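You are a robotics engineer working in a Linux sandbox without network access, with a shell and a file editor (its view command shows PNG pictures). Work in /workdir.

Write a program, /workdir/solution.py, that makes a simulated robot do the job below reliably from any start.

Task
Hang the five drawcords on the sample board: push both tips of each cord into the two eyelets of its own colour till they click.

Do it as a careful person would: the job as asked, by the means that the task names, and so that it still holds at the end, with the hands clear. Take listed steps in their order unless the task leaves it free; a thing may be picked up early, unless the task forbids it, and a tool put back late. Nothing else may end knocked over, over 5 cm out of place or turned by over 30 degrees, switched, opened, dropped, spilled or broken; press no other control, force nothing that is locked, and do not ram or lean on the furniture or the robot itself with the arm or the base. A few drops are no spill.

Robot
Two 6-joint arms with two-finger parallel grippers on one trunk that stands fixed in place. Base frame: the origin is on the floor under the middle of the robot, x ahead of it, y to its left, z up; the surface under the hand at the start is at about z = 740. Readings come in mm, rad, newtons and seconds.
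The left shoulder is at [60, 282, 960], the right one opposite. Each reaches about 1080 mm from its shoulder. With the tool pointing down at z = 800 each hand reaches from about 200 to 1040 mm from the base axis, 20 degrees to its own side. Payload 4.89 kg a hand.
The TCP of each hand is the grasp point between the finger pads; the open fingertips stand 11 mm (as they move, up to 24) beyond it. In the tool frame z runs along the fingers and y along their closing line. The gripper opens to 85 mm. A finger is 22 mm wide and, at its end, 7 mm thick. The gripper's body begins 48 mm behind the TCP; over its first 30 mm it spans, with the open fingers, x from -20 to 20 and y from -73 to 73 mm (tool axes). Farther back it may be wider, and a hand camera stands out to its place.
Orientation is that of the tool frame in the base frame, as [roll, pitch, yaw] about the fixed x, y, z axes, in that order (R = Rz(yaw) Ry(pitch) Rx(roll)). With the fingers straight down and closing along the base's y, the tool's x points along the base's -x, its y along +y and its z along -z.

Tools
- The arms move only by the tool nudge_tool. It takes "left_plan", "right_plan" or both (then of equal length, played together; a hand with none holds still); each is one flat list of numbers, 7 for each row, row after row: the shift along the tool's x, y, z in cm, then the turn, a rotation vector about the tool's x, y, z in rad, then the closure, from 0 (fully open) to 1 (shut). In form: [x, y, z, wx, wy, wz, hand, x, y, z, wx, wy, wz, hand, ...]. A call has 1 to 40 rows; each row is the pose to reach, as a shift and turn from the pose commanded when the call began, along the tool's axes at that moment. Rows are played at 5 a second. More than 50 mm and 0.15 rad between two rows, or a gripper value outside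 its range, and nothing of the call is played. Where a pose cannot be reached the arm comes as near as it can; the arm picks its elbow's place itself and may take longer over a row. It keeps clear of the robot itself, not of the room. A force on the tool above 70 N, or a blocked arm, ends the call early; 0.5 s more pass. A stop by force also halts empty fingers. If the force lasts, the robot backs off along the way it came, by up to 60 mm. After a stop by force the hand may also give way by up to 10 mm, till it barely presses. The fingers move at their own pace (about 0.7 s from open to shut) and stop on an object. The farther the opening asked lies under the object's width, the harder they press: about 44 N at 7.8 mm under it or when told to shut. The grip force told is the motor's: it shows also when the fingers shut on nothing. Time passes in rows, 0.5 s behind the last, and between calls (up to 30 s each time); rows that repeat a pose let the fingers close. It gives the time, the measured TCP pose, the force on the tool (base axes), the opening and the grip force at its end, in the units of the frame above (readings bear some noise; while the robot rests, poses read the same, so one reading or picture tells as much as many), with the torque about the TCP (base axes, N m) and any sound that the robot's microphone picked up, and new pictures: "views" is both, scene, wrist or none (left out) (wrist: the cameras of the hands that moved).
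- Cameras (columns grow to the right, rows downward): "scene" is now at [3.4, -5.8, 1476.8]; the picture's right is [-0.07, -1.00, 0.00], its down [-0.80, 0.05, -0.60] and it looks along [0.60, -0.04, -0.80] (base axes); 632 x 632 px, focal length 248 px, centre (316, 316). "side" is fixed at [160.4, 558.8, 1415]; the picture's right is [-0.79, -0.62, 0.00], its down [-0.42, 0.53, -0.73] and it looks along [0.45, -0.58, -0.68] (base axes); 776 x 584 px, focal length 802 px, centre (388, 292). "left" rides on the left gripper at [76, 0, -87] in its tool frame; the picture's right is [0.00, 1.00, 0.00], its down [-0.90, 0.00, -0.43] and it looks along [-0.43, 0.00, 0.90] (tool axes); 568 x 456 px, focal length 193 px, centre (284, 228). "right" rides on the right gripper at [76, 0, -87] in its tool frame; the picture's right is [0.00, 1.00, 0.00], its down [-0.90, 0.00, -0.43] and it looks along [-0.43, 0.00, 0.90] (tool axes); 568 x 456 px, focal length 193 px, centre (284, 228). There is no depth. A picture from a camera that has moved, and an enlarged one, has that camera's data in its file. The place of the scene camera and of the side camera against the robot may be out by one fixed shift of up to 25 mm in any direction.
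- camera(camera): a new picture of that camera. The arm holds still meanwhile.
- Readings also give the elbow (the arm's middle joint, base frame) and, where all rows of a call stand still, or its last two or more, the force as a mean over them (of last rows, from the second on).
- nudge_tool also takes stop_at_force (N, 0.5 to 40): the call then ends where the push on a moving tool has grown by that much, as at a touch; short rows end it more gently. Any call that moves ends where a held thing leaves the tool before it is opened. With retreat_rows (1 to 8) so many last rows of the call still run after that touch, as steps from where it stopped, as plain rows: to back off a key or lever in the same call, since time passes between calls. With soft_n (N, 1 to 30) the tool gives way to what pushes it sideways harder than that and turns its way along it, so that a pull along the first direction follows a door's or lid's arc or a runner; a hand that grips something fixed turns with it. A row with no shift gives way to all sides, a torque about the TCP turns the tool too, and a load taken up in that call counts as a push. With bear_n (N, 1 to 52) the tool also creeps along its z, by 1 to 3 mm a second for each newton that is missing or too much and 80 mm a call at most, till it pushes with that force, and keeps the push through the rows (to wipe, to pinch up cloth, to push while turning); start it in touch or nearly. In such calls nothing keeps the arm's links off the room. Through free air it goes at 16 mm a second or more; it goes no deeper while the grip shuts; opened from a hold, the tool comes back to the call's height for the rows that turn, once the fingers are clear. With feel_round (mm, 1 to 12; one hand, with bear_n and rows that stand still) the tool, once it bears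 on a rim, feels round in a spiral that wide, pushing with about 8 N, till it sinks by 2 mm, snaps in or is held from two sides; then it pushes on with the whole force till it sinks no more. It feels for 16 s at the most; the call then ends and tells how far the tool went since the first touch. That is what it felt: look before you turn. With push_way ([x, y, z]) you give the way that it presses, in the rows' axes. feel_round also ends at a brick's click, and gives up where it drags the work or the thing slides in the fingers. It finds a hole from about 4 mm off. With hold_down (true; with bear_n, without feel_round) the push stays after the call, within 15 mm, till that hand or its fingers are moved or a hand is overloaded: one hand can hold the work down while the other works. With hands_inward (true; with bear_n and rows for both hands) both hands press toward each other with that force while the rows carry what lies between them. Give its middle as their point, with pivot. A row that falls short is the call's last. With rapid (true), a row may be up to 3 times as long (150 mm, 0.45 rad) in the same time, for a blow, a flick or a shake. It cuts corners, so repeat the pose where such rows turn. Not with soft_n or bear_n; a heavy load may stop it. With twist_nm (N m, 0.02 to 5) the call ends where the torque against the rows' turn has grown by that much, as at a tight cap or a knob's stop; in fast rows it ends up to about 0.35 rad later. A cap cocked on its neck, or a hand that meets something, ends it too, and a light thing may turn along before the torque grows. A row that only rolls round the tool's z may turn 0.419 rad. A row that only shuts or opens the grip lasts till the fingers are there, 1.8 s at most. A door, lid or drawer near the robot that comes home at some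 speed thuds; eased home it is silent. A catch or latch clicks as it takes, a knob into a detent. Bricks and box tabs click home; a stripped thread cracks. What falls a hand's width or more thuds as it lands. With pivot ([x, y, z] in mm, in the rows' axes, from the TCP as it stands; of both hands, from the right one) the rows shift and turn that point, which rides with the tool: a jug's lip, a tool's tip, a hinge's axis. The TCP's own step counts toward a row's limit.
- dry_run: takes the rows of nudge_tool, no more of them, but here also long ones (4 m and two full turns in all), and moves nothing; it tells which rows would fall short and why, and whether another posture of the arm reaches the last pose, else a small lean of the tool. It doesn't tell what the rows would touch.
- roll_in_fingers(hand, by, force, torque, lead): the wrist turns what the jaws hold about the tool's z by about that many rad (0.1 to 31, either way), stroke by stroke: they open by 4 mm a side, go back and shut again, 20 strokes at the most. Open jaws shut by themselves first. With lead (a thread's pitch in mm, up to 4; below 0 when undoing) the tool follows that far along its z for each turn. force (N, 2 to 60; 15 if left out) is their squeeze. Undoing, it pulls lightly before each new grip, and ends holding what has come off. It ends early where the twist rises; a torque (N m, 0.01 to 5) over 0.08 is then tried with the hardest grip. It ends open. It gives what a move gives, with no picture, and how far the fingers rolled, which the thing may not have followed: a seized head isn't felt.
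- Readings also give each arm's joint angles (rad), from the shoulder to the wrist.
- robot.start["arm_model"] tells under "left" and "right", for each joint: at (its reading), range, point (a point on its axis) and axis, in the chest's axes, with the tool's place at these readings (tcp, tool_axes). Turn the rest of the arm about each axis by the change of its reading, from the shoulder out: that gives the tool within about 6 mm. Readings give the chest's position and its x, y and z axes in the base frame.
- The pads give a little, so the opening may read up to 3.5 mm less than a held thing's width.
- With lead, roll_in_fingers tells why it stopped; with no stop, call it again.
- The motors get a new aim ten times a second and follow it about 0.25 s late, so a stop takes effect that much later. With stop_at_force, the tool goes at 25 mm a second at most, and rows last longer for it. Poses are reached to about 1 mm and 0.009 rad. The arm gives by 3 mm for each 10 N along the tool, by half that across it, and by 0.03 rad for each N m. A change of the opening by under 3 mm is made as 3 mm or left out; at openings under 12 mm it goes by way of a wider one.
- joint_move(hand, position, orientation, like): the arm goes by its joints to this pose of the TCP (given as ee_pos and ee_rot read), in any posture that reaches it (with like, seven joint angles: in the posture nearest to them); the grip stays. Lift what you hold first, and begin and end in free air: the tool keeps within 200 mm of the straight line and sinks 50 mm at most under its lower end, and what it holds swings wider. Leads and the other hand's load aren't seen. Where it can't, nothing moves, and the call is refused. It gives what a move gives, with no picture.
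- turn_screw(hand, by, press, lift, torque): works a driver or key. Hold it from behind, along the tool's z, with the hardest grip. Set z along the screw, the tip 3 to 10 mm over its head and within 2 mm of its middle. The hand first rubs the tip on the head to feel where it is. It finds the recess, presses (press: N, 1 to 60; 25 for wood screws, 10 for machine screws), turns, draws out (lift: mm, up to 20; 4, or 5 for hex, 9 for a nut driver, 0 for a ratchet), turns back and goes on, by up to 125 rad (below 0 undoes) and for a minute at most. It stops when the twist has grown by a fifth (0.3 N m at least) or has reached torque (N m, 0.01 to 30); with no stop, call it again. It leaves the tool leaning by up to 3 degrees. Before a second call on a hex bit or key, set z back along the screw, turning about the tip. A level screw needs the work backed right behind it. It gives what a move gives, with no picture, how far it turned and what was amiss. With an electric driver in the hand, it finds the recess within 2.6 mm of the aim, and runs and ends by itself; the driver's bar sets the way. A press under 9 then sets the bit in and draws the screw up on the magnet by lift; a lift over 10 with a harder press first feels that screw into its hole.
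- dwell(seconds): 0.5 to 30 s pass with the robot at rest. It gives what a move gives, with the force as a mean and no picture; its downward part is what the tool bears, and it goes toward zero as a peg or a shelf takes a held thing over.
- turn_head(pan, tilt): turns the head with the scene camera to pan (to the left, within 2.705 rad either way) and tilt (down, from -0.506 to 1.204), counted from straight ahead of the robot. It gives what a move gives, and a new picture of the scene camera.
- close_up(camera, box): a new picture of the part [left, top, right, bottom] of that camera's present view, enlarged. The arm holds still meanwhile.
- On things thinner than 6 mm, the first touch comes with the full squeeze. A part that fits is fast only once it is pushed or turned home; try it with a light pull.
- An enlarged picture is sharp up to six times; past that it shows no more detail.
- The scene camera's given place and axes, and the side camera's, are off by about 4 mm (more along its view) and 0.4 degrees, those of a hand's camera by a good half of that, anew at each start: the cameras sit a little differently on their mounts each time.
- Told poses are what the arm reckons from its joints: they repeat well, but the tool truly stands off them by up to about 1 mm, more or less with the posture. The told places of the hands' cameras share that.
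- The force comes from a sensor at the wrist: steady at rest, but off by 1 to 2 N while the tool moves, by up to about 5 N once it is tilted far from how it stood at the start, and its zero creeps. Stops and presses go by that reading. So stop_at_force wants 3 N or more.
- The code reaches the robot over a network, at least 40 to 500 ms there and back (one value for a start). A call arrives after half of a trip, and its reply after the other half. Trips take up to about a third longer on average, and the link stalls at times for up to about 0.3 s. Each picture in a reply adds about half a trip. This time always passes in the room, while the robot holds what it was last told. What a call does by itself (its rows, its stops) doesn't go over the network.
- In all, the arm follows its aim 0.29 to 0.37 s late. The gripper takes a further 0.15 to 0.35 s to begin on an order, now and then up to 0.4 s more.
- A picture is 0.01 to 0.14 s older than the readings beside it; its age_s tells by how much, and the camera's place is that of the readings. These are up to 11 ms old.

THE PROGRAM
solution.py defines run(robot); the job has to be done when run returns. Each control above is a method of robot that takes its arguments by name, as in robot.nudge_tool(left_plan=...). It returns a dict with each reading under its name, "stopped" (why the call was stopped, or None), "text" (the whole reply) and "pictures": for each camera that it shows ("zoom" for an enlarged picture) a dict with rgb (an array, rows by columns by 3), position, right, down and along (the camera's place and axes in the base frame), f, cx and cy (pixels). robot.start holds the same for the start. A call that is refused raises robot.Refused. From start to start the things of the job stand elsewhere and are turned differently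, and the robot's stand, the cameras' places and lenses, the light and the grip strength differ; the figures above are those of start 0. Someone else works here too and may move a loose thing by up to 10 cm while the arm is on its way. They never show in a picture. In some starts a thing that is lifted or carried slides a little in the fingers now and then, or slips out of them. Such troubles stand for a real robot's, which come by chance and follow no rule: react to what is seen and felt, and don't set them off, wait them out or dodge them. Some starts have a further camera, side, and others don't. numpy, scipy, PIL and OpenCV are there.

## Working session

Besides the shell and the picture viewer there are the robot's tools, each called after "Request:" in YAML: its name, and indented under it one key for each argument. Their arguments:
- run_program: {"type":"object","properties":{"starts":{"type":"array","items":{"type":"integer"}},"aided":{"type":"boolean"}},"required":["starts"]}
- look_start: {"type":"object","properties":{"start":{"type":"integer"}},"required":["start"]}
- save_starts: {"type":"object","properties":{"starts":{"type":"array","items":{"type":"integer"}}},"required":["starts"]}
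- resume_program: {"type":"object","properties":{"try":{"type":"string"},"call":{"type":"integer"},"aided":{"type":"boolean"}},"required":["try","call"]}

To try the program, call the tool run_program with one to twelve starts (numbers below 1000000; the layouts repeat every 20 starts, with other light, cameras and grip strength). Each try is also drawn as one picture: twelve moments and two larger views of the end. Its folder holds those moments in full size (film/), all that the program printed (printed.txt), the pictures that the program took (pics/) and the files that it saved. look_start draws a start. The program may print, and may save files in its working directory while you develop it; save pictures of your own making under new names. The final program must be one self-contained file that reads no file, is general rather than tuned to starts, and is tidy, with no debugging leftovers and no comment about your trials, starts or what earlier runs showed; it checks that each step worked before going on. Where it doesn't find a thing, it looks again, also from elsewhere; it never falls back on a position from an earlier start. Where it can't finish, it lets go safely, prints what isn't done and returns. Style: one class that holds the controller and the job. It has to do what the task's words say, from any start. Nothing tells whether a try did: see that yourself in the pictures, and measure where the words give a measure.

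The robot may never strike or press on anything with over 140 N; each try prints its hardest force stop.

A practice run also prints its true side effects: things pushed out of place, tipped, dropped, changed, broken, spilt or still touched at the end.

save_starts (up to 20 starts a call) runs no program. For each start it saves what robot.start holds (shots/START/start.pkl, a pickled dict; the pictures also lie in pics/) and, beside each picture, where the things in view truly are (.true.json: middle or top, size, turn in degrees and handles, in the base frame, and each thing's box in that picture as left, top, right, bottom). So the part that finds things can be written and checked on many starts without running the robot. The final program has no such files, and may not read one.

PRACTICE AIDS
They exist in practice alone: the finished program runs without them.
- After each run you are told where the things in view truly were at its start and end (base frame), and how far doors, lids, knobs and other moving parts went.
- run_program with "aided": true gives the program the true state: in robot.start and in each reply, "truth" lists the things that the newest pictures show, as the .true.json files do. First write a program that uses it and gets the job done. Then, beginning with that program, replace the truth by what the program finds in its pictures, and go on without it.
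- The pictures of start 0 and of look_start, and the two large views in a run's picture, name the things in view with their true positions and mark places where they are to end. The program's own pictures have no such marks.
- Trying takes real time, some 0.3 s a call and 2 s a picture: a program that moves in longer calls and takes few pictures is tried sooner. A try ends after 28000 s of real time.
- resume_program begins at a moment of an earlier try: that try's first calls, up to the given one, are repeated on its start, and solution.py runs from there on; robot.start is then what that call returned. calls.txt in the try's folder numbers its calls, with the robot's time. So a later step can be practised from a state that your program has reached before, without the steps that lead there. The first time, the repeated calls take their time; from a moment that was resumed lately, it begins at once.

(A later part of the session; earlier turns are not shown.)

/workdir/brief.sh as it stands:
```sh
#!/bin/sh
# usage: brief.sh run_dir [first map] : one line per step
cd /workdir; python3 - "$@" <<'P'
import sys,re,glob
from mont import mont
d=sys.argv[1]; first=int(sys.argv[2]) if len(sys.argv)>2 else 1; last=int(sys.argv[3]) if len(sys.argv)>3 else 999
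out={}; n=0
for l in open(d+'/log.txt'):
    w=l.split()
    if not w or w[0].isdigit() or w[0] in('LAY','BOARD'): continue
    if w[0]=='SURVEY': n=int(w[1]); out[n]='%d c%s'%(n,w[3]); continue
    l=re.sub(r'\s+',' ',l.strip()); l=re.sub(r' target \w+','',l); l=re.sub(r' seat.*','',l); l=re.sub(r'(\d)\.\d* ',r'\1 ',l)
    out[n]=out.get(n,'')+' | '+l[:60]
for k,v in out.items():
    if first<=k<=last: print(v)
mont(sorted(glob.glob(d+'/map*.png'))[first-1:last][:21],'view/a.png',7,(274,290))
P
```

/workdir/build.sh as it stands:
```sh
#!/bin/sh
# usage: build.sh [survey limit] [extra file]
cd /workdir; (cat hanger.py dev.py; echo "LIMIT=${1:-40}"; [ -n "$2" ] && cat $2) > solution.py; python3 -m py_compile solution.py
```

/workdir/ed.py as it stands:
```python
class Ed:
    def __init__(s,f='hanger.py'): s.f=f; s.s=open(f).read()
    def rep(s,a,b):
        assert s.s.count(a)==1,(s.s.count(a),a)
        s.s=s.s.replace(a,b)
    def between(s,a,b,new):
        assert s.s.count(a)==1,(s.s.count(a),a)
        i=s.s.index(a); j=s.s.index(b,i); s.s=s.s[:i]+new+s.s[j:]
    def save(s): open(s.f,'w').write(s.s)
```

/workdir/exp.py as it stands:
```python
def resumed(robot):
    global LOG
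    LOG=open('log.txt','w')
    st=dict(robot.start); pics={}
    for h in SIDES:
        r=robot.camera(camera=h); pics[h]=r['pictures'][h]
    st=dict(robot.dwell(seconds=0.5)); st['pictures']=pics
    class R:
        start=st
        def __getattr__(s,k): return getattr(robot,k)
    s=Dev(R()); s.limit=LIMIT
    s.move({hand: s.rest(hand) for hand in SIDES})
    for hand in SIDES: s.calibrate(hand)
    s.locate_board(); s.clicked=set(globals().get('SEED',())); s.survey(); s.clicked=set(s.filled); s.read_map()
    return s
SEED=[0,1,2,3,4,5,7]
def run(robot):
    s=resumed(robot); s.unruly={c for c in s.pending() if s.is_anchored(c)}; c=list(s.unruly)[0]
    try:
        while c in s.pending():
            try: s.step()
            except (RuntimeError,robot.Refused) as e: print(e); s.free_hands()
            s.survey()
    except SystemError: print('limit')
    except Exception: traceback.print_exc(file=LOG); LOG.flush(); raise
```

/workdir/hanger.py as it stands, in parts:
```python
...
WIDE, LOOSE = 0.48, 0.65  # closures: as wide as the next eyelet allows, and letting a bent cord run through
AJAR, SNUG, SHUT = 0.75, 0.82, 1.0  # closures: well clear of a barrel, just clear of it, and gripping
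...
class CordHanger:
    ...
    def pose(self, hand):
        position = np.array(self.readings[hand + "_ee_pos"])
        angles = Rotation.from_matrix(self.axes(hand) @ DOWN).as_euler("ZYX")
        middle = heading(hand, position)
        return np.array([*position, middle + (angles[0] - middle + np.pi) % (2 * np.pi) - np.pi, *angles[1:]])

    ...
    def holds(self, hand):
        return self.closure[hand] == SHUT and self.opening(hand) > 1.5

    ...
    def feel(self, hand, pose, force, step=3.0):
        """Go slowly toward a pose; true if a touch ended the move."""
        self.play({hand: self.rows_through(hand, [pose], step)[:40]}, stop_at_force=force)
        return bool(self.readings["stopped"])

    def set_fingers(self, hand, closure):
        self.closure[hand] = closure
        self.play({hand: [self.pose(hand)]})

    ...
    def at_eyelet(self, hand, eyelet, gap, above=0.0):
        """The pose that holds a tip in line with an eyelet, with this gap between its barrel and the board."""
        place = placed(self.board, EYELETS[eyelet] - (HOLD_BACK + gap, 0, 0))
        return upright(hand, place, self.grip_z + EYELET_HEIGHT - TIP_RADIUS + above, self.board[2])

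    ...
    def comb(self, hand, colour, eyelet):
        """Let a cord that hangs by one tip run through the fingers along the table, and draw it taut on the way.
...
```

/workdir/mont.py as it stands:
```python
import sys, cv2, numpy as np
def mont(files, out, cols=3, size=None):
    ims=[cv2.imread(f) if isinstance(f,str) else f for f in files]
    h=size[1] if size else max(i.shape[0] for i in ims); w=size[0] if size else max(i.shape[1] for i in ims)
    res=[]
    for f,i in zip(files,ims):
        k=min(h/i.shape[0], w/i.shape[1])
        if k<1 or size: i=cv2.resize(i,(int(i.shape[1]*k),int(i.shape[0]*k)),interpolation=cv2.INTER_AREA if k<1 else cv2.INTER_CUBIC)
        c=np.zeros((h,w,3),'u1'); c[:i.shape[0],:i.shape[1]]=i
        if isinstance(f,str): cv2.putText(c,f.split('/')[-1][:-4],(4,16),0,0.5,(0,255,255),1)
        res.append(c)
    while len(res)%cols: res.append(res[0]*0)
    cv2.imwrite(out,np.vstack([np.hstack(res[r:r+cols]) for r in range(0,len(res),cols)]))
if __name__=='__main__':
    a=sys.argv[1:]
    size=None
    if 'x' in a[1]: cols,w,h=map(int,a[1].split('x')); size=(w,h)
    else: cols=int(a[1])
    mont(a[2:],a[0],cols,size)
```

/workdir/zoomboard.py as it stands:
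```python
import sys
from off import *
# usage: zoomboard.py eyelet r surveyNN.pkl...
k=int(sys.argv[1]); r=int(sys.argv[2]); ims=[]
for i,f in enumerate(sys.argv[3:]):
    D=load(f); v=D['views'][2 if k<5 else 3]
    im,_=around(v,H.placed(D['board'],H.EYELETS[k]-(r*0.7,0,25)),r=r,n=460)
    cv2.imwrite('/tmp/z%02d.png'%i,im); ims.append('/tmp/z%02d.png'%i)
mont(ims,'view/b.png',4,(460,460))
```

View /workdir/runs/046_start55/film.png

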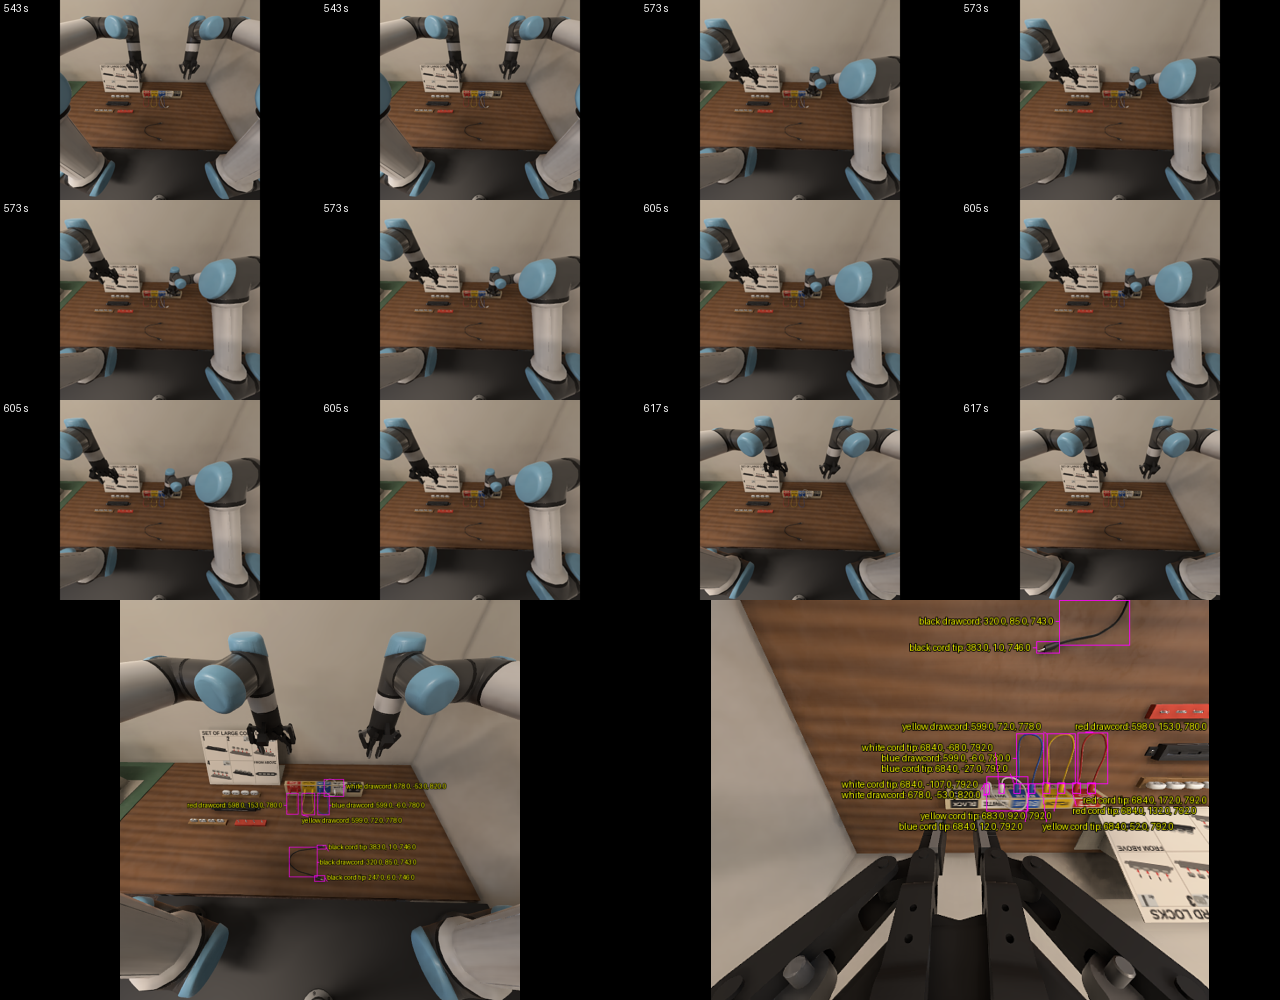

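```bash
cd /workdir && python3 zoomboard.py 7 90 runs/046_start55/survey01.pkl runs/046_start55/survey02.pkl runs/046_start55/survey03.pkl; grep -h -A3 "w 44.[0-9] *$" runs/03[7-9]*/log.txt runs/04*/log.txt | grep "stop_at_force': 12" | cut -c1-170 | head -40
```

```text
    209 358.3 r 4 [726.    10.7  800.4   -0.01   0.    -0.  ] err [ 0.57 -0.56  0.9 ] F [-1.9, -3.3, 3.8] w 44.4 {'stop_at_force': 12.0}  
    210 362.2 r 16 [671.5   12.7  771.5   -0.01  -0.     0.01] err [ 0.07  0.99 -1.  ] F [1.0, -1.5, 0.8] w 44.4 {'stop_at_force': 12.0}  
    211 364.5 r 8 [641.7   12.4  772.7   -0.01  -0.    -0.  ] err [0.27 0.45 0.2 ] F [0.9, -0.7, 1.3] w 44.4 {'stop_at_force': 12.0}  
    271 447.9 r 4 [725.7   10.2  799.    -0.     0.     0.01] err [ 0.27 -1.06 -0.5 ] F [-0.1, -3.4, 1.9] w 44.0 {'stop_at_force': 12.0}  
    272 451.7 r 16 [671.3  13.1 772.4  -0.   -0.   -0. ] err [-0.13  1.39 -0.1 ] F [1.1, -0.9, 0.8] w 44.4 {'stop_at_force': 12.0}  
    273 454.0 r 8 [640.9   12.   772.9   -0.01   0.     0.01] err [-0.53  0.05  0.4 ] F [0.2, -1.0, 1.0] w 44.4 {'stop_at_force': 12.0}  
    348 614.5 r 3 [728.1  -28.8  807.8   -0.01   0.02  -0.  ] err [ 3.   -0.07  5.68] F [-0.4, -0.5, 1.3] w 44.4 {'stop_at_force': 12.0}  3 (right hand): the force on the
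    244 443.7 r 4 [ 673.6  -106.7   799.     -0.01    0.      0.  ] err [ 0.26  0.21 -0.5 ] F [1.0, 0.2, 0.7] w 44.6 {'stop_at_force': 12.0}  
    245 447.7 r 16 [ 619.3  -106.2   772.8    -0.01    0.      0.  ] err [-0.04  0.3   0.3 ] F [0.4, 0.2, 0.0] w 44.6 {'stop_at_force': 12.0}  
    246 450.1 r 8 [ 588.9  -106.7   772.2    -0.01    0.      0.  ] err [-0.44 -0.43 -0.3 ] F [1.6, -0.1, 0.6] w 44.6 {'stop_at_force': 12.0}  
    208 453.4 r 3 [725.3   10.9  799.8   -0.01   0.     0.  ] err [ 0.24 -0.89  0.3 ] F [0.9, -1.6, 1.6] w 44.0 {'stop_at_force': 12.0}  
    209 457.7 r 16 [671.4   13.   772.    -0.01  -0.     0.  ] err [ 0.34  1.02 -0.5 ] F [1.4, -0.2, 0.5] w 44.4 {'stop_at_force': 12.0}  
    210 460.4 r 8 [641.3  12.1 772.8   0.   -0.    0. ] err [0.24 0.01 0.3 ] F [2.0, 0.5, 0.5] w 44.4 {'stop_at_force': 12.0}  
    258 568.6 r 4 [728.5  -27.6  807.9   -0.     0.01  -0.  ] err [3.59 0.61 7.93] F [-1.6, -0.5, 2.4] w 44.8 {'stop_at_force': 12.0}  4 (right hand): the force on the to
    264 472.6 r 4 [ 675.5  -108.8   800.1     0.01   -0.     -0.  ] err [-0.67  0.2   0.6 ] F [-1.4, 0.2, 1.8] w 44.5 {'stop_at_force': 12.0}  
    265 476.5 r 16 [ 622.6  -108.8   771.5     0.01   -0.      0.01] err [ 0.43  0.46 -1.  ] F [1.1, 0.6, 0.8] w 44.5 {'stop_at_force': 12.0}  
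    266 478.8 r 8 [ 591.7  -109.7   772.8    -0.      0.01   -0.  ] err [-0.47 -0.29  0.3 ] F [0.8, 0.1, 0.1] w 44.5 {'stop_at_force': 12.0}  
    279 497.0 r 3 [ 675.9  -109.3   800.3     0.     -0.     -0.01] err [-0.27 -0.3   0.8 ] F [-3.3, -0.2, 3.3] w 44.1 {'stop_at_force': 12.0}  
    280 501.0 r 16 [ 622.7  -109.2   773.3     0.01    0.      0.  ] err [0.53 0.06 0.8 ] F [0.9, 0.7, 2.1] w 44.1 {'stop_at_force': 12.0}  
    281 503.3 r 8 [ 592.3  -109.6   771.6     0.01    0.      0.  ] err [ 0.13 -0.19 -0.9 ] F [0.6, -0.1, 0.7] w 44.1 {'stop_at_force': 12.0}  
    294 521.9 r 3 [ 675.7 -109.2  800.     0.     0.    -0. ] err [-0.47 -0.2   0.5 ] F [-3.9, 0.2, 3.0] w 44.1 {'stop_at_force': 12.0}  
    295 525.8 r 16 [ 622.8 -109.2  772.4    0.     0.    -0. ] err [ 0.63  0.06 -0.1 ] F [0.6, -0.1, 1.2] w 44.1 {'stop_at_force': 12.0}  
    296 528.1 r 8 [ 592.3 -109.3  772.1    0.    -0.    -0. ] err [ 0.13  0.11 -0.4 ] F [0.1, 0.5, 0.4] w 44.1 {'stop_at_force': 12.0}  
    309 546.7 r 4 [ 675.6 -109.2  800.     0.     0.    -0. ] err [-0.57 -0.2   0.5 ] F [-2.6, -0.1, 1.6] w 44.1 {'stop_at_force': 12.0}  
    310 550.6 r 16 [ 622.8  -109.6   771.8     0.01   -0.      0.  ] err [ 0.63 -0.34 -0.7 ] F [0.5, 0.2, 0.6] w 44.1 {'stop_at_force': 12.0}  
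    311 553.0 r 8 [ 591.9 -109.   772.7    0.     0.     0. ] err [-0.27  0.41  0.2 ] F [0.8, 0.3, 0.7] w 44.1 {'stop_at_force': 12.0}  
    424 772.9 r 4 [675.8 -69.4 799.9  -0.   -0.    0. ] err [-0.18 -0.4   0.4 ] F [-1.1, -2.3, 2.4] w 44.1 {'stop_at_force': 12.0}  
    425 776.8 r 16 [622.2  -69.3  772.1    0.01   0.     0.  ] err [ 0.22 -0.04 -0.4 ] F [1.1, -0.5, 0.9] w 44.5 {'stop_at_force': 12.0}  
    426 779.2 r 8 [591.9  -69.   772.2    0.    -0.    -0.01] err [-0.08  0.41 -0.3 ] F [1.4, -0.2, 0.8] w 44.5 {'stop_at_force': 12.0}  
    464 855.3 r 3 [ 678.7  -109.9   807.7     0.     -0.01   -0.  ] err [ 2.53 -0.9   7.49] F [0.1, -0.2, -0.5] w 44.5 {'stop_at_force': 12.0}  3 (right hand): the force 
    227 394.5 r 4 [725.8   12.5  800.3    0.01  -0.    -0.  ] err [ 0.54 -0.32  0.8 ] F [-2.2, -2.5, 3.5] w 44.4 {'stop_at_force': 12.0}  
    228 398.5 r 16 [671.1  13.2 772.1   0.    0.   -0. ] err [-0.16  0.65 -0.4 ] F [0.5, -0.2, 0.8] w 44.4 {'stop_at_force': 12.0}  
    229 400.9 r 8 [641.4   13.   772.2    0.     0.     0.01] err [ 0.14  0.6  -0.3 ] F [0.2, 0.9, 1.0] w 44.4 {'stop_at_force': 12.0}  
    284 482.0 r 3 [725.3  12.1 800.1   0.    0.   -0. ] err [ 0.04 -0.72  0.6 ] F [-1.0, -2.6, 2.7] w 44.4 {'stop_at_force': 12.0}  
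    285 486.0 r 16 [671.3  13.7 772.4   0.    0.   -0. ] err [ 0.04  1.15 -0.1 ] F [0.1, -0.5, 0.7] w 44.8 {'stop_at_force': 12.0}  
    286 488.4 r 8 [640.9  12.5 772.    0.    0.   -0. ] err [-0.36  0.1  -0.5 ] F [-0.5, 0.3, 0.5] w 44.8 {'stop_at_force': 12.0}  
    323 553.1 r 3 [725.6  -28.2  799.2    0.01  -0.    -0.  ] err [ 0.14 -1.02  1.13] F [0.0, -2.8, 2.5] w 44.1 {'stop_at_force': 12.0}  
    324 557.0 r 16 [671.7  -26.5  770.1    0.01   0.     0.  ] err [ 0.24  0.95 -0.97] F [-0.1, -0.1, 1.5] w 44.4 {'stop_at_force': 12.0}  
    325 559.4 r 8 [641.2 -26.9 770.9   0.    0.   -0. ] err [-0.26  0.7  -0.17] F [0.1, 0.1, -0.1] w 44.4 {'stop_at_force': 12.0}  
    303 554.3 r 4 [ 674.9  -107.9   798.9     0.01   -0.     -0.  ] err [-0.44 -0.11 -0.6 ] F [0.7, -0.6, -0.1] w 44.4 {'stop_at_force': 12.0}  
```

View /workdir/view/b.png

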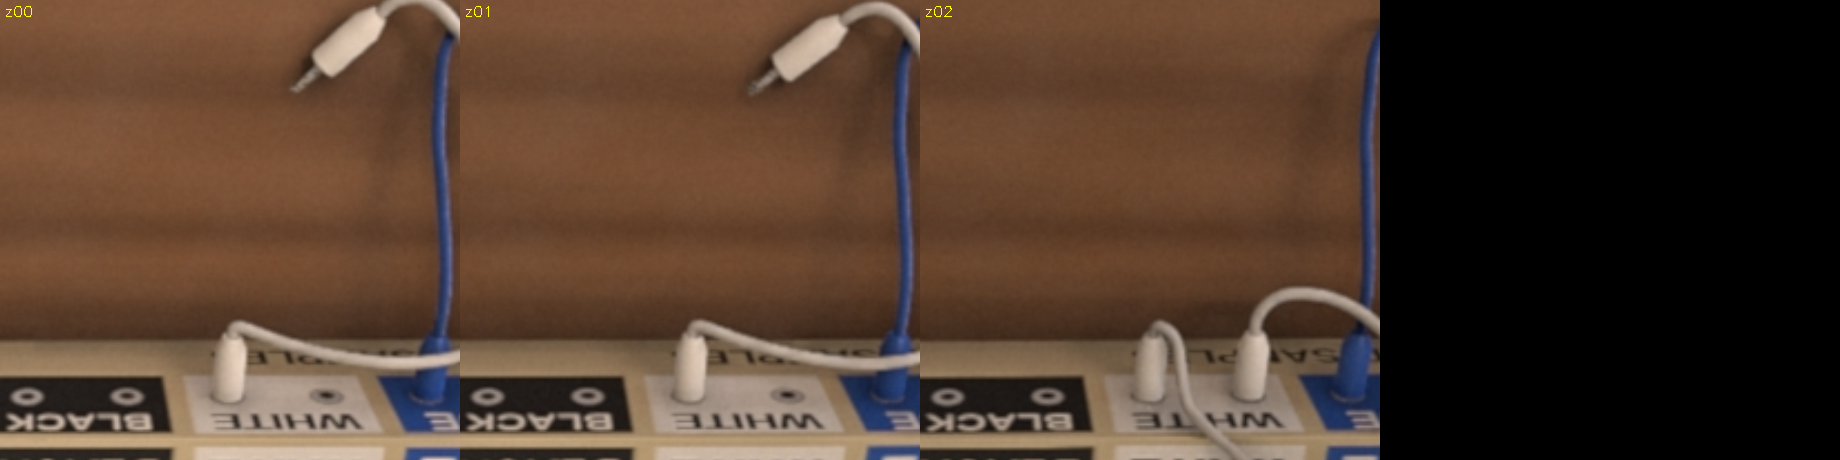

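```bash
cd /workdir && python3 - <<'P'
from ed import Ed
e=Ed()
e.rep('''        for gap, above in ((1.0, -12.0), (45.0, -20.0), (85.0, -22.0)):
            if self.feel(hand, self.at_eyelet(hand, eyelet, gap, above), 12.0, step=4.0):
                return
''','''        self.feel(hand, self.at_eyelet(hand, eyelet, 2.0, -12.0), 10.0, step=4.0)
        reached = self.pose(hand)[2] - self.at_eyelet(hand, eyelet, 0.0)[2]
        for gap, above in ((22.0, reached), (45.0, -20.0), (85.0, -22.0)):
            if self.feel(hand, self.at_eyelet(hand, eyelet, gap, above), 12.0, step=4.0):
                return
''')
e.save()
P
./build.sh 9 exp.py
```

```text
(no output)
```

Request:
resume_program:
  try: "runs/037_start55"
  call: 307
  aided: true

```text
start 55: the program ran to its end; ended at 1073 s after 252 calls; force stops 0; side effects: none; picture: runs/047_start55/film.png
truly, at the start (base frame, mm): red drawcord middle [489.0, 52.0, 743.0]; red cord tip middle [571.0, 86.0, 746.0], turned -81.0 degrees; red cord tip middle [577.0, 45.0, 746.0], turned -81.0 degrees; yellow drawcord middle [497.0, 161.0, 743.0]; yellow cord tip middle [568.0, 214.0, 746.0], turned -67.0 degrees; yellow cord tip middle [585.0, 175.0, 746.0], turned -67.0 degrees; blue drawcord middle [501.0, -95.0, 743.0]; blue cord tip middle [588.0, -73.0, 746.0], turned -90.0 degrees; blue cord tip middle [588.0, -115.0, 746.0], turned -90.0 degrees; white drawcord middle [929.0, -96.0, 761.0]; white cord tip middle [962.0, -68.0, 746.0], turned 34.0 degrees; white cord tip middle [969.0, -43.0, 747.0], turned 33.0 degrees; black drawcord middle [540.0, -207.0, 743.0]; black cord tip middle [628.0, -218.0, 746.0], turned -111.0 degrees; black cord tip middle [613.0, -258.0,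 746.0], turned -111.0 degrees; large lock spring middle [500.0, 290.0, 763.0], turned -90.0 degrees
truly, at the end (base frame, mm): red drawcord middle [598.0, 153.0, 780.0]; red cord tip middle [684.0, 172.0, 792.0], turned -90.0 degrees; red cord tip middle [684.0, 132.0, 792.0], turned -90.0 degrees; yellow drawcord middle [599.0, 72.0, 778.0]; yellow cord tip middle [683.0, 92.0, 792.0], turned -90.0 degrees; yellow cord tip middle [684.0, 52.0, 792.0], turned -90.0 degrees; blue drawcord middle [599.0, -7.0, 780.0]; blue cord tip middle [684.0, 12.0, 792.0], turned -90.0 degrees; blue cord tip middle [684.0, -28.0, 792.0], turned -90.0 degrees; white drawcord middle [565.0, -85.0, 800.0]; white cord tip middle [488.0, -71.0, 746.0], turned 0.0 degrees; white cord tip middle [684.0, -108.0, 792.0], turned 88.0 degrees; black drawcord middle [320.0, 85.0, 743.0]; black cord tip middle [383.0, 1.0, 746.0], turned -165.0 degrees; black cord tip middle [247.0, 6.0, 746.0], turned 159.0 degrees; large lock spring middle [500.0, 328.0, 763.0], turned -90.0 degrees
the tip did not click into its eyelet
the tip did not click into its eyelet
limit
```

```bash
cd /workdir && grep "COMB" -A90 runs/047_start55/log.txt | grep -v " l [0-9]* \[" | cut -c1-170 | head -70
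```

```text
  COMB right 7
    25 578.5 r 9 [ 677.2  -107.8   847.4     0.01   -0.      0.01] err [0.06 0.69 0.9 ] F [0.8, -0.2, 0.2] w 21.2   
    26 581.6 r 12 [ 678.   -108.1   812.      0.01   -0.     -0.  ] err [0.86 0.39 0.5 ] F [0.8, 0.1, 0.7] w 21.2 {'stop_at_force': 5.0}  
    27 583.2 r 1 [ 678.  -108.2  812.    -0.    -0.    -0. ] err [ 0.  -0.1  0. ] F [0.6, 0.0, 0.6] w 44.4   
    28 584.7 r 4 [ 675.3  -108.9   798.9     0.01   -0.     -0.  ] err [-0.84 -0.41 -0.6 ] F [0.4, -0.2, 0.2] w 44.4 {'stop_at_force': 10.0}  
    29 586.4 r 5 [ 657.  -109.1  799.2    0.    -0.    -0. ] err [ 0.86 -0.53  0.3 ] F [2.9, -0.1, 0.0] w 44.0 {'stop_at_force': 12.0}  
    30 588.5 r 7 [ 632.6  -108.2   791.8     0.      0.01   -0.  ] err [-0.54  0.47  0.3 ] F [2.1, -0.3, 0.1] w 44.4 {'stop_at_force': 12.0}  
    31 591.2 r 10 [ 593.2 -109.1  788.9    0.    -0.    -0. ] err [ 0.06 -0.27 -0.6 ] F [1.1, 0.0, 0.1] w 44.4 {'stop_at_force': 12.0}  
    32 592.9 r 1 [ 593.3 -109.   789.     0.    -0.    -0. ] err [0.1 0.1 0.1] F [1.1, 0.2, 0.1] w 0.4   
    33 594.4 r 1 [ 593.3 -109.   789.     0.    -0.    -0. ] err [0. 0. 0.] F [1.2, 0.0, -0.1] w 44.0   
    34 596.3 r 6 [ 592.8 -108.6  765.8    0.    -0.    -0. ] err [-0.34  0.23  0.3 ] F [-0.1, 0.1, 2.8] w 44.0 {'stop_at_force': 5.0}  
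    35 598.6 r 1 [ 593.1  -109.1   767.5     0.01    0.01    0.  ] err [ 0.3 -0.5  1.7] F [-0.2, -2.1, 4.4] w 0.0   
  UNFOLD False 
    36 600.5 r 1 [ 592.9  -109.1   767.1     0.01    0.01    0.  ] err [-0.2  0.  -0.4] F [0.7, 0.0, 0.3] w 44.0   
    37 602.1 r 4 [ 591.8  -109.4   878.9     0.01   -0.      0.  ] err [-1.1 -0.3 -1.1] F [0.9, -0.1, -0.6] w 44.0   
  end [-100.   -1.]
    38 604.2 r 7 [ 551.3  -177.6  1120.1    -0.      0.24   -0.  ] err [-1.13  1.4   0.1 ] F [0.6, -0.7, -0.9] w 44.0   
    41 606.9 r 3 [ 552.7  -178.8  1119.9     0.01   -0.1     0.  ] err [ 0.27  0.2  -0.1 ] F [0.3, 0.3, -0.5] w 44.0   
SURVEY 2 call 43 t 606.9 cpu 0.8 filled [0, 1, 2, 3, 4, 5, 7] clicked 7 edge -504.0 {'white': 2152, 'black': 1781}
  FREE white 7 [-36.  -1.] 69
  COMB right 7
    44 611.4 r 9 [ 676.8 -109.2  845.9    0.     0.    -0. ] err [-0.34 -0.71 -0.6 ] F [0.8, -0.3, 0.2] w 21.2   
    45 614.5 r 12 [ 678.2 -109.   811.6    0.    -0.    -0. ] err [ 1.06 -0.51  0.1 ] F [0.8, -0.6, 0.3] w 21.2 {'stop_at_force': 5.0}  
    46 615.8 r 1 [ 678.2  -109.2   811.7     0.     -0.      0.01] err [ 0.  -0.2  0.1] F [0.9, -0.1, 0.6] w 44.0   
    47 617.3 r 4 [ 675.4  -108.    799.7     0.      0.     -0.01] err [-0.74  0.49  0.2 ] F [0.8, -0.4, 0.3] w 44.0 {'stop_at_force': 10.0}  
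    48 619.0 r 5 [ 656.7  -108.6   799.6     0.     -0.      0.01] err [ 0.56 -0.03 -0.1 ] F [1.2, -0.5, 0.0] w 44.0 {'stop_at_force': 12.0}  
    49 621.1 r 7 [ 633.1 -108.6  790.9    0.     0.    -0. ] err [-0.04  0.07 -0.6 ] F [1.2, 0.1, 0.2] w 44.0 {'stop_at_force': 12.0}  
    50 623.9 r 10 [ 593.2 -109.7  790.3    0.     0.    -0. ] err [ 0.06 -0.87  0.8 ] F [0.8, -0.1, -0.2] w 44.0 {'stop_at_force': 12.0}  
    51 625.6 r 1 [ 593.3 -109.7  790.3    0.     0.    -0. ] err [0.1 0.  0. ] F [0.8, 0.2, -0.2] w 0.0   
    52 627.1 r 1 [ 593.4 -109.6  790.2    0.     0.    -0. ] err [ 0.1  0.1 -0.1] F [0.9, -0.2, -0.1] w 44.4   
    53 629.2 r 7 [ 592.2  -108.3   765.3     0.     -0.      0.01] err [-0.94  0.53 -0.2 ] F [1.0, -0.1, 0.5] w 44.4 {'stop_at_force': 5.0}  
    54 631.5 r 1 [ 592.3  -108.3   765.2     0.     -0.01    0.01] err [ 0.1  0.  -0.1] F [0.9, -0.3, 0.3] w 3.6   
    55 633.6 r 7 [ 593.4 -108.4  796.     0.     0.    -0. ] err [ 0.26  0.43 -0.5 ] F [0.5, -0.1, -0.9] w 3.6 {'stop_at_force': 5.0}  
    56 642.1 r 39 [ 566.2 -109.3  797.4    0.     0.    -0. ] err [ 0.06 -0.36  0.9 ] F [1.4, -0.2, -0.2] w 3.6 {'stop_at_force': 3.0}  
  UNFOLD True 
    57 645.0 r 11 [ 587.5  -146.9   765.      0.47   -0.      0.  ] err [ 0.18  0.17 -0.5 ] F [0.3, 0.4, 1.1] w 3.6 {'stop_at_force': 4.0}  
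    58 646.5 r 1 [ 587.5  -146.9   765.1     0.47   -0.      0.  ] err [0.  0.  0.1] F [0.6, 0.0, 0.2] w 29.6   
    59 651.1 r 19 [ 503.9  -188.8   765.1     0.47   -0.      0.  ] err [ 0.17  0.2  -0.4 ] F [0.9, 0.0, 0.0] w 29.6 {'stop_at_force': 6.0}  
    60 652.4 r 1 [ 503.9  -188.7   765.1     0.47    0.     -0.  ] err [0.  0.1 0. ] F [0.8, -0.1, -0.1] w 0.0   
    61 653.7 r 1 [ 503.9  -188.7   765.2     0.47    0.     -0.  ] err [0.  0.  0.1] F [1.1, -0.2, -0.2] w 14.8   
    62 660.0 r 28 [ 382.4  -249.2   765.6     0.46   -0.01    0.  ] err [-0.32  0.49  0.1 ] F [1.0, -0.2, -0.4] w 14.8 {'stop_at_force': 6.0}  
    63 661.5 r 1 [ 382.4  -250.2   765.8     0.46   -0.01    0.  ] err [ 0.  -1.   0.2] F [1.0, 0.0, -0.2] w 44.0   
    64 663.0 r 4 [ 382.7  -249.7   879.7     0.46    0.     -0.  ] err [ 0.3  0.5 -0.3] F [0.7, -0.3, -0.9] w 44.0   
  end [-309. -141.]
    65 665.5 r 8 [ 552.5  -177.8  1120.3     0.01    0.25    0.  ] err [0.07 1.2  0.3 ] F [0.9, -1.3, -0.4] w 44.0   
    68 667.4 r 3 [ 551.9  -179.3  1120.4     0.01   -0.1     0.  ] err [-0.53 -0.3   0.4 ] F [0.5, -0.1, -0.2] w 44.0   
SURVEY 3 call 70 t 667.4 cpu 0.9 filled [0, 1, 2, 3, 4, 5, 7] clicked 7 edge -504.0 {'white': 1906, 'black': 1790}
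  FREE white 7 [-50.  48.] 119
  COMB right 7
    71 671.1 r 9 [ 678.6 -109.   846.    -0.    -0.    -0. ] err [ 1.46 -0.51 -0.5 ] F [0.7, -0.2, 0.3] w 20.8   
    72 674.2 r 12 [ 677.6  -108.7   811.7     0.01   -0.     -0.  ] err [ 0.46 -0.21  0.2 ] F [0.7, -0.3, 0.1] w 20.8 {'stop_at_force': 5.0}  
    73 675.5 r 1 [ 677.5  -108.9   811.9     0.01   -0.      0.01] err [-0.1 -0.2  0.2] F [0.8, -0.1, 0.1] w 44.0   
    74 677.1 r 4 [ 675.5  -108.9   800.      0.      0.     -0.01] err [-0.64 -0.41  0.5 ] F [-1.2, 0.1, 1.0] w 44.0 {'stop_at_force': 10.0}  
    75 678.9 r 5 [ 657.   -108.3   799.7     0.01    0.      0.  ] err [ 0.86  0.27 -0.3 ] F [1.2, -0.2, 0.0] w 44.0 {'stop_at_force': 12.0}  
    76 681.0 r 7 [ 632.8  -108.7   791.2    -0.     -0.01    0.  ] err [-0.34 -0.03 -0.3 ] F [1.1, -0.1, 0.2] w 44.0 {'stop_at_force': 12.0}  
    77 683.7 r 10 [ 592.9  -108.5   789.8     0.01    0.     -0.01] err [-0.24  0.33  0.3 ] F [1.4, -0.4, -0.1] w 44.0 {'stop_at_force': 12.0}  
    78 685.2 r 1 [ 593.   -108.5   789.8     0.01    0.     -0.01] err [0.1 0.  0. ] F [1.2, -0.1, 0.0] w 0.4   
    79 687.4 r 1 [ 593.   -108.4   789.9     0.01    0.     -0.01] err [0.  0.1 0.1] F [1.3, -0.2, 0.0] w 44.8   
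    80 689.5 r 7 [ 592.8  -108.7   765.2     0.01    0.      0.  ] err [-0.34  0.13 -0.3 ] F [0.8, 0.0, -0.1] w 44.8 {'stop_at_force': 5.0}  
    81 691.0 r 1 [ 592.7 -108.6  765.3    0.     0.     0. ] err [-0.1  0.1  0.1] F [0.6, -0.1, 0.1] w 3.6   
    82 693.1 r 7 [ 593.4  -109.7   796.4     0.01    0.      0.  ] err [ 0.26 -0.87 -0.1 ] F [1.0, 0.0, -1.0] w 3.2 {'stop_at_force': 5.0}  
    83 701.7 r 39 [ 566.6  -108.6   797.     -0.      0.     -0.01] err [0.46 0.34 0.5 ] F [1.3, -0.4, -0.4] w 3.2 {'stop_at_force': 3.0}  
  UNFOLD True 
    84 704.6 r 11 [ 587.8  -146.5   765.4     0.47   -0.     -0.  ] err [ 0.12  0.39 -0.1 ] F [0.3, 0.3, 0.3] w 3.2 {'stop_at_force': 4.0}  
    85 705.9 r 1 [ 587.9  -146.4   765.3     0.47   -0.     -0.  ] err [ 0.1  0.1 -0.1] F [0.6, 0.1, 0.1] w 29.1   
    86 710.4 r 19 [ 503.7  -189.7   765.      0.47   -0.     -0.  ] err [-0.03 -0.7  -0.5 ] F [0.9, 0.0, 0.0] w 29.1 {'stop_at_force': 6.0}  
    87 712.0 r 1 [ 503.7  -189.8   765.1     0.47   -0.01    0.01] err [ 0.  -0.1  0.1] F [0.8, 0.3, -0.1] w 0.0   
    88 713.3 r 1 [ 503.7  -189.8   765.1     0.47   -0.01    0.01] err [0. 0. 0.] F [0.8, 0.0, -0.1] w 14.8   
    89 719.4 r 27 [ 382.8  -249.4   765.7     0.47    0.     -0.  ] err [0.08 0.29 0.2 ] F [1.4, 0.0, 0.0] w 14.8 {'stop_at_force': 6.0}  
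    90 720.7 r 1 [ 382.7  -249.3   765.8     0.47    0.     -0.  ] err [-0.1  0.1  0.1] F [1.6, 0.0, 0.1] w 44.0   
```

```bash
cd /workdir && ./brief.sh runs/047_start55; cat cordpics.py | head -30; python3 zoomboard.py 7 170 runs/047_start55/survey0[1-8].pkl
```

```text
1 c24 | FREE white 7 [-120 34.] -47 | COMB right 7 | UNFOLD False | end [-100 -1.]
2 c43 | FREE white 7 [-36 -1.] 69 | COMB right 7 | UNFOLD True | end [-309 -141.]
3 c70 | FREE white 7 [-50 48.] 119 | COMB right 7 | UNFOLD True | end [-310 -140.]
4 c97 | FREE white 7 [-58 50.] 130 | COMB right 7 | UNFOLD True | end [-310 -141.]
5 c124 | FREE white 7 [-59 49.] 129 | UNPLUG right 7
6 c138 | PICK right white [504 -78 1.72] tip | SIGHT yaw -5 h 13 tilt -35 | PLUG right 7 False t 46.2 | SETBACK the tip did not click into its eyelet
7 c174 | PICK right white [504 -80 1 ] tip | SIGHT yaw 0 h 13 tilt -32 | PLUG right 7 False t 46.2 | SETBACK the tip did not click into its eyelet
8 c210 | PICK right white [413 -66 0.35] pinch
9 c230 | PICK right white [ 419 -206 -0.74] tip | SIGHT yaw 71 h 9 tilt -15 | PLUG right 7 True t 5.7
import sys
from off import *
d,col=sys.argv[1],int(sys.argv[2]); ims=[]
for n in map(int,sys.argv[3].split(',')) if ',' in sys.argv[3] else range(int(sys.argv[3]),int(sys.argv[4])+1):
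    D=load(d+'/survey%02d.pkl'%n)
    m=H.find_cord(D['labels']==col)
    if m is None: continue
    c=np.argwhere(m).mean(0)+H.MAP_ORIGIN
    pts=H.lattice(c[0]+np.arange(140,-140,-0.9),c[1]+np.arange(140,-140,-0.9),[746.])[:,:,0]
    L=[]
    for v in D['views']:
        im=H.rectify(v,v.rgb.astype('f4'),pts); lab=H.classify(H.rectify(v,v.tints,pts)); im[lab==H.UNSEEN]=np.nan
        L.append(((lab==col).sum()+0.01*np.isfinite(im[...,0]).sum(),im))
    L.sort(key=lambda t:-t[0]); im=L[0][1]
    for _,o in L[1:]: im=np.where(np.isfinite(im),im,o*0.8)
    im=np.nan_to_num(im).astype('u1')[:,:,::-1].copy(); cv2.putText(im,str(n),(5,20),0,0.7,(0,255,255),2); ims.append(im)
mont(ims,'view/b.png',5)
```

View /workdir/view/b.png

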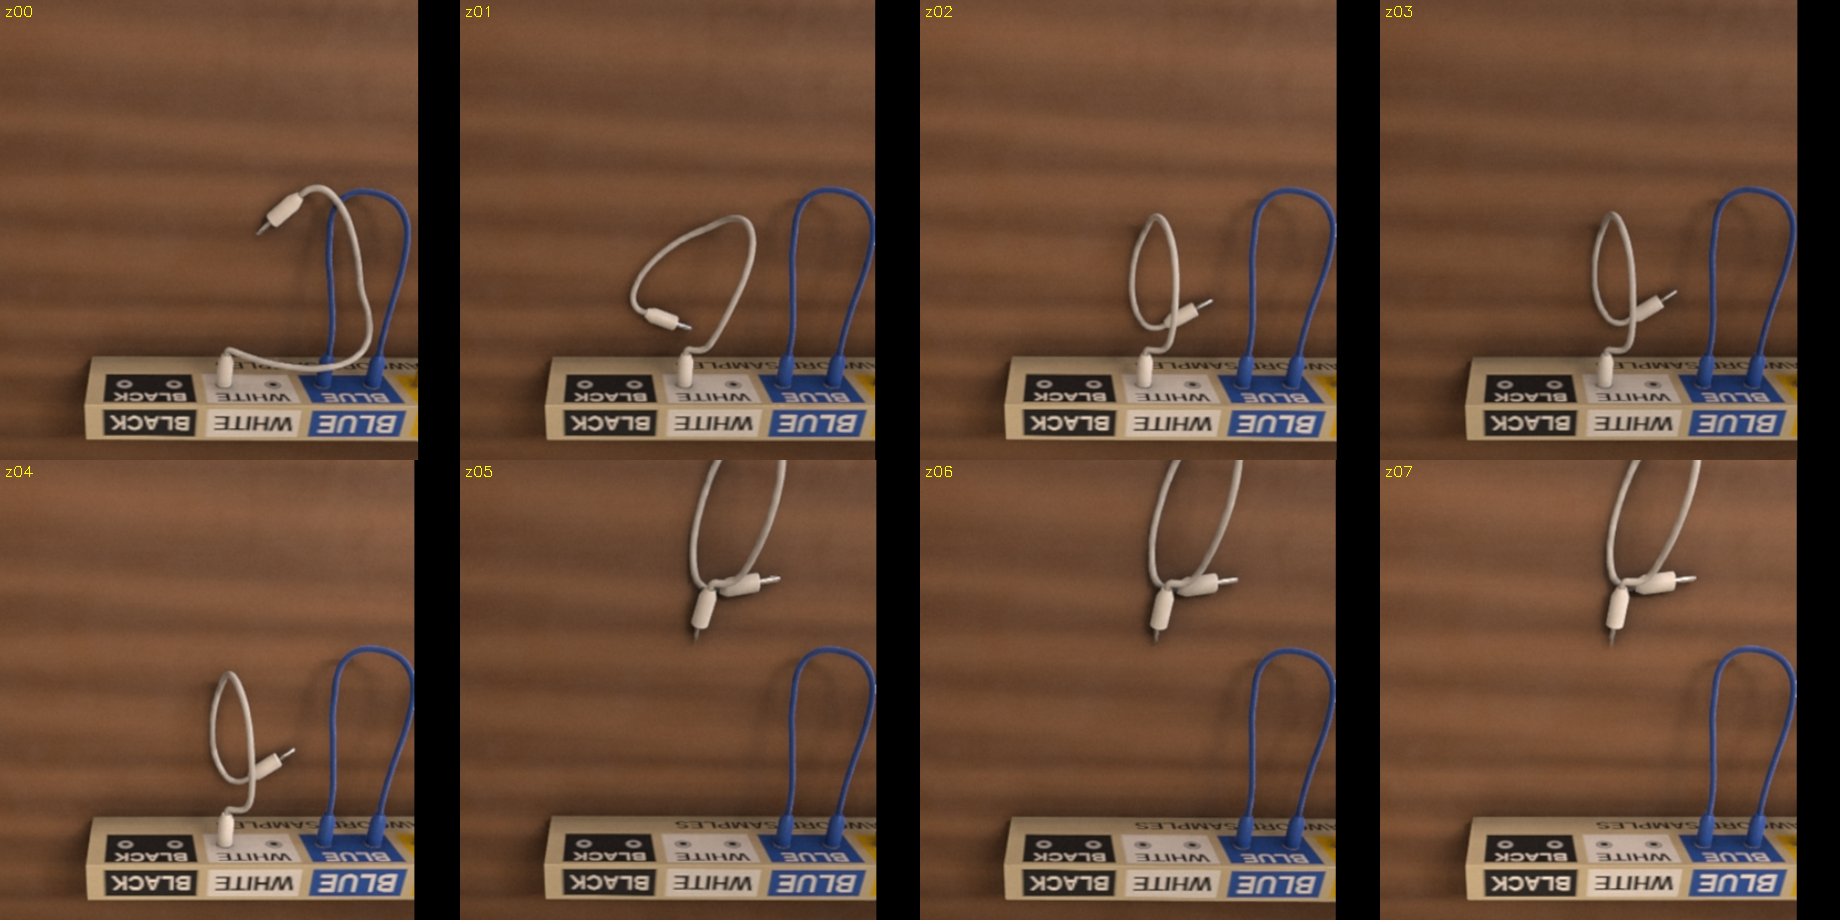

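```bash
cd /workdir && python3 - <<'P'
from ed import Ed
e=Ed()
e.between('''        for gap, above in ((22.0, reached), (45.0, -20.0), (85.0, -22.0)):''','''    def comb(self''','''        self.feel(hand, self.at_eyelet(hand, eyelet, 22.0, reached), 12.0, step=4.0)
        for gap, above in ((50.0, -12.0), (85.0, -42.0)):  # a cord that droops passes under the pads at first
            if self.feel(hand, self.at_eyelet(hand, eyelet, gap, above), 12.0, step=4.0):
                return
            self.set_fingers(hand, SHUT)
            if self.holds(hand):
                if not self.feel(hand, self.at_eyelet(hand, eyelet, gap, -15.0), 5.0, step=5.0):
                    self.feel(hand, self.at_eyelet(hand, eyelet, gap + 27.0, -15.0), 3.0, step=0.7)
                return
            self.set_fingers(hand, WIDE)

''')
e.save()
P
./build.sh 6 exp.py
```

```text
(no output)
```

Request:
resume_program:
  try: "runs/037_start55"
  call: 307
  aided: true

```text
start 55: the program ran to its end; ended at 778 s after 136 calls; force stops 0; side effects: none; picture: runs/048_start55/film.png
truly, at the start (base frame, mm): red drawcord middle [489.0, 52.0, 743.0]; red cord tip middle [571.0, 86.0, 746.0], turned -81.0 degrees; red cord tip middle [577.0, 45.0, 746.0], turned -81.0 degrees; yellow drawcord middle [497.0, 161.0, 743.0]; yellow cord tip middle [568.0, 214.0, 746.0], turned -67.0 degrees; yellow cord tip middle [585.0, 175.0, 746.0], turned -67.0 degrees; blue drawcord middle [501.0, -95.0, 743.0]; blue cord tip middle [588.0, -73.0, 746.0], turned -90.0 degrees; blue cord tip middle [588.0, -115.0, 746.0], turned -90.0 degrees; white drawcord middle [929.0, -96.0, 761.0]; white cord tip middle [962.0, -68.0, 746.0], turned 34.0 degrees; white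 cord tip middle [969.0, -43.0, 747.0], turned 33.0 degrees; black drawcord middle [540.0, -207.0, 743.0]; black cord tip middle [628.0, -218.0, 746.0], turned -111.0 degrees; black cord tip middle [613.0, -258.0, 746.0], turned -111.0 degrees; large lock spring middle [500.0, 290.0, 763.0], turned -90.0 degrees
truly, at the end (base frame, mm): red drawcord middle [598.0, 153.0, 780.0]; red cord tip middle [684.0, 172.0, 792.0], turned -90.0 degrees; red cord tip middle [684.0, 132.0, 792.0], turned -90.0 degrees; yellow drawcord middle [599.0, 72.0, 778.0]; yellow cord tip middle [683.0, 92.0, 792.0], turned -90.0 degrees; yellow cord tip middle [684.0, 52.0, 792.0], turned -90.0 degrees; blue drawcord middle [599.0, -7.0, 780.0]; blue cord tip middle [684.0, 12.0, 792.0], turned -90.0 degrees; blue cord tip middle [684.0, -28.0, 792.0], turned -90.0 degrees; white drawcord middle [506.0, -116.0, 753.0]; white cord tip middle [526.0, -153.0, 746.0], turned -46.0 degrees; white cord tip middle [565.0, -170.0, 747.0], turned 20.0 degrees; black drawcord middle [320.0, 85.0, 743.0]; black cord tip middle [383.0, 1.0, 746.0], turned -165.0 degrees; black cord tip middle [247.0, 6.0, 746.0], turned 159.0 degrees; large lock spring middle [500.0, 290.0, 763.0], turned -90.0 degrees
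the white cord's tip can't be taken as it lies
limit
```

```bash
cd /workdir && ./brief.sh runs/048_start55; grep "COMB" -A24 runs/048_start55/log.txt | grep -v " l [0-9]* \[" | cut -c1-170 | head -26;  python3 zoomboard.py 7 170 runs/048_start55/survey0[1-8].pkl
```

```text
1 c19 | FREE white 7 [-120 33.] -46 | COMB right 7 | UNFOLD True | end [-310 -141.]
2 c42 | FREE white 7 [-33 -29.] 82 | COMB right 7 | UNFOLD True | end [-309 -140.]
3 c65 | FREE white 7 [-30 -21.] 90 | FREE white 7 [-33 -59.] -107 | COMB right 7 | UNFOLD True | end [-309 -141.]
4 c88 | FREE white 7 [-28 -16.] 89 | COMB right 7 | UNFOLD True | end [-310 -140.]
5 c111 | FREE white 7 [-28 -13.] 90 | UNPLUG right 7
6 c125 | PICK right white [547 -65 -0.02] tip | SETBACK the white cord's tip can't be taken as it lies
  COMB right 7
    20 569.5 r 9 [ 676.6 -108.8  845.1    0.     0.    -0. ] err [-0.57 -0.88 -1.4 ] F [0.3, -0.3, 0.3] w 21.2   
    21 572.6 r 12 [ 676.9 -108.2  811.6    0.     0.    -0. ] err [-0.27 -0.28  0.1 ] F [0.7, -0.4, 0.4] w 21.2 {'stop_at_force': 5.0}  
    22 574.1 r 1 [ 676.9 -108.2  811.7    0.     0.    -0. ] err [0.  0.  0.1] F [0.7, -0.3, 0.1] w 44.4   
    23 575.7 r 4 [ 675.4  -108.2   799.9     0.01   -0.     -0.  ] err [-0.77 -0.28  0.4 ] F [-1.4, -0.4, 1.9] w 44.4 {'stop_at_force': 10.0}  
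    24 577.4 r 5 [ 657.   -107.    799.9     0.      0.01   -0.  ] err [0.83 0.96 0.  ] F [2.8, -0.5, -0.1] w 44.0 {'stop_at_force': 12.0}  
    25 579.7 r 8 [ 628.2  -108.3   799.3    -0.     -0.      0.01] err [ 0.03 -0.29 -0.2 ] F [1.5, -0.3, -0.4] w 44.4 {'stop_at_force': 12.0}  
    26 581.2 r 1 [ 628.   -108.9   799.7    -0.     -0.      0.01] err [-0.2 -0.6  0.4] F [-0.8, 1.3, 0.7] w 2.4   
    27 582.1 r 1 [ 628.1  -107.7   796.7     0.01   -0.     -0.01] err [-0.07  0.31  0.2 ] F [-0.6, 0.8, 1.1] w 2.4 {'stop_at_force': 5.0}  
    28 584.7 r 39 [ 623.6  -107.2   796.8     0.01   -0.     -0.  ] err [22.43  0.86  0.3 ] F [3.6, 0.5, 0.1] w 2.4 {'stop_at_force': 3.0}  10 (right hand): the force on 
  UNFOLD True 
    29 586.4 r 8 [ 629.6 -112.7  783.     0.2   -0.    -0. ] err [-9.   8.  17.5] F [0.1, 1.2, 1.2] w 2.4 {'stop_at_force': 4.0}  6 (right hand): the force on the tool ch
    30 587.8 r 1 [ 629.5 -113.1  782.7    0.2   -0.    -0. ] err [-0.1 -0.4 -0.3] F [0.4, -0.1, -0.1] w 29.6   
    31 594.6 r 30 [ 503.3  -187.4   766.      0.46    0.     -0.  ] err [-0.28  0.65  0.5 ] F [0.8, 0.0, 0.0] w 29.6 {'stop_at_force': 6.0}  
    32 596.1 r 1 [ 503.3  -187.4   766.      0.46    0.     -0.  ] err [0. 0. 0.] F [1.1, -0.3, 0.1] w 0.0   
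    33 597.4 r 1 [ 503.3  -187.4   766.      0.46    0.     -0.  ] err [0. 0. 0.] F [1.0, -0.4, 0.0] w 14.8   
    34 603.7 r 28 [ 382.6  -248.6   765.2     0.46    0.     -0.  ] err [ 0.16 -0.12 -0.3 ] F [1.2, 0.3, -0.3] w 14.8 {'stop_at_force': 6.0}  
    35 605.2 r 1 [ 382.5  -248.6   765.2     0.46    0.     -0.  ] err [-0.1  0.   0. ] F [1.0, 0.3, -0.3] w 44.0   
    36 606.8 r 4 [ 381.8  -248.9   880.3     0.46    0.     -0.  ] err [-0.7 -0.3  0.3] F [0.6, -0.1, -0.6] w 44.0   
  end [-310. -141.]
    37 609.1 r 8 [ 553.8  -179.7  1120.7    -0.      0.25    0.  ] err [ 1.5  -1.54  0.7 ] F [0.6, -0.9, -0.8] w 44.0   
    40 610.9 r 3 [ 552.2 -178.6 1119.8   -0.    -0.1    0. ] err [-0.1  -0.44 -0.2 ] F [0.6, 0.1, -0.4] w 44.0   
--
  COMB right 7
    43 614.6 r 9 [ 677.7  -107.6   845.7     0.01   -0.     -0.01] err [ 0.53  0.32 -0.8 ] F [0.5, 0.0, 0.3] w 20.8   
    44 617.7 r 12 [ 676.9  -107.9   811.4     0.01   -0.      0.  ] err [-0.27  0.02 -0.1 ] F [0.5, -0.1, 0.4] w 20.8 {'stop_at_force': 5.0}  
```

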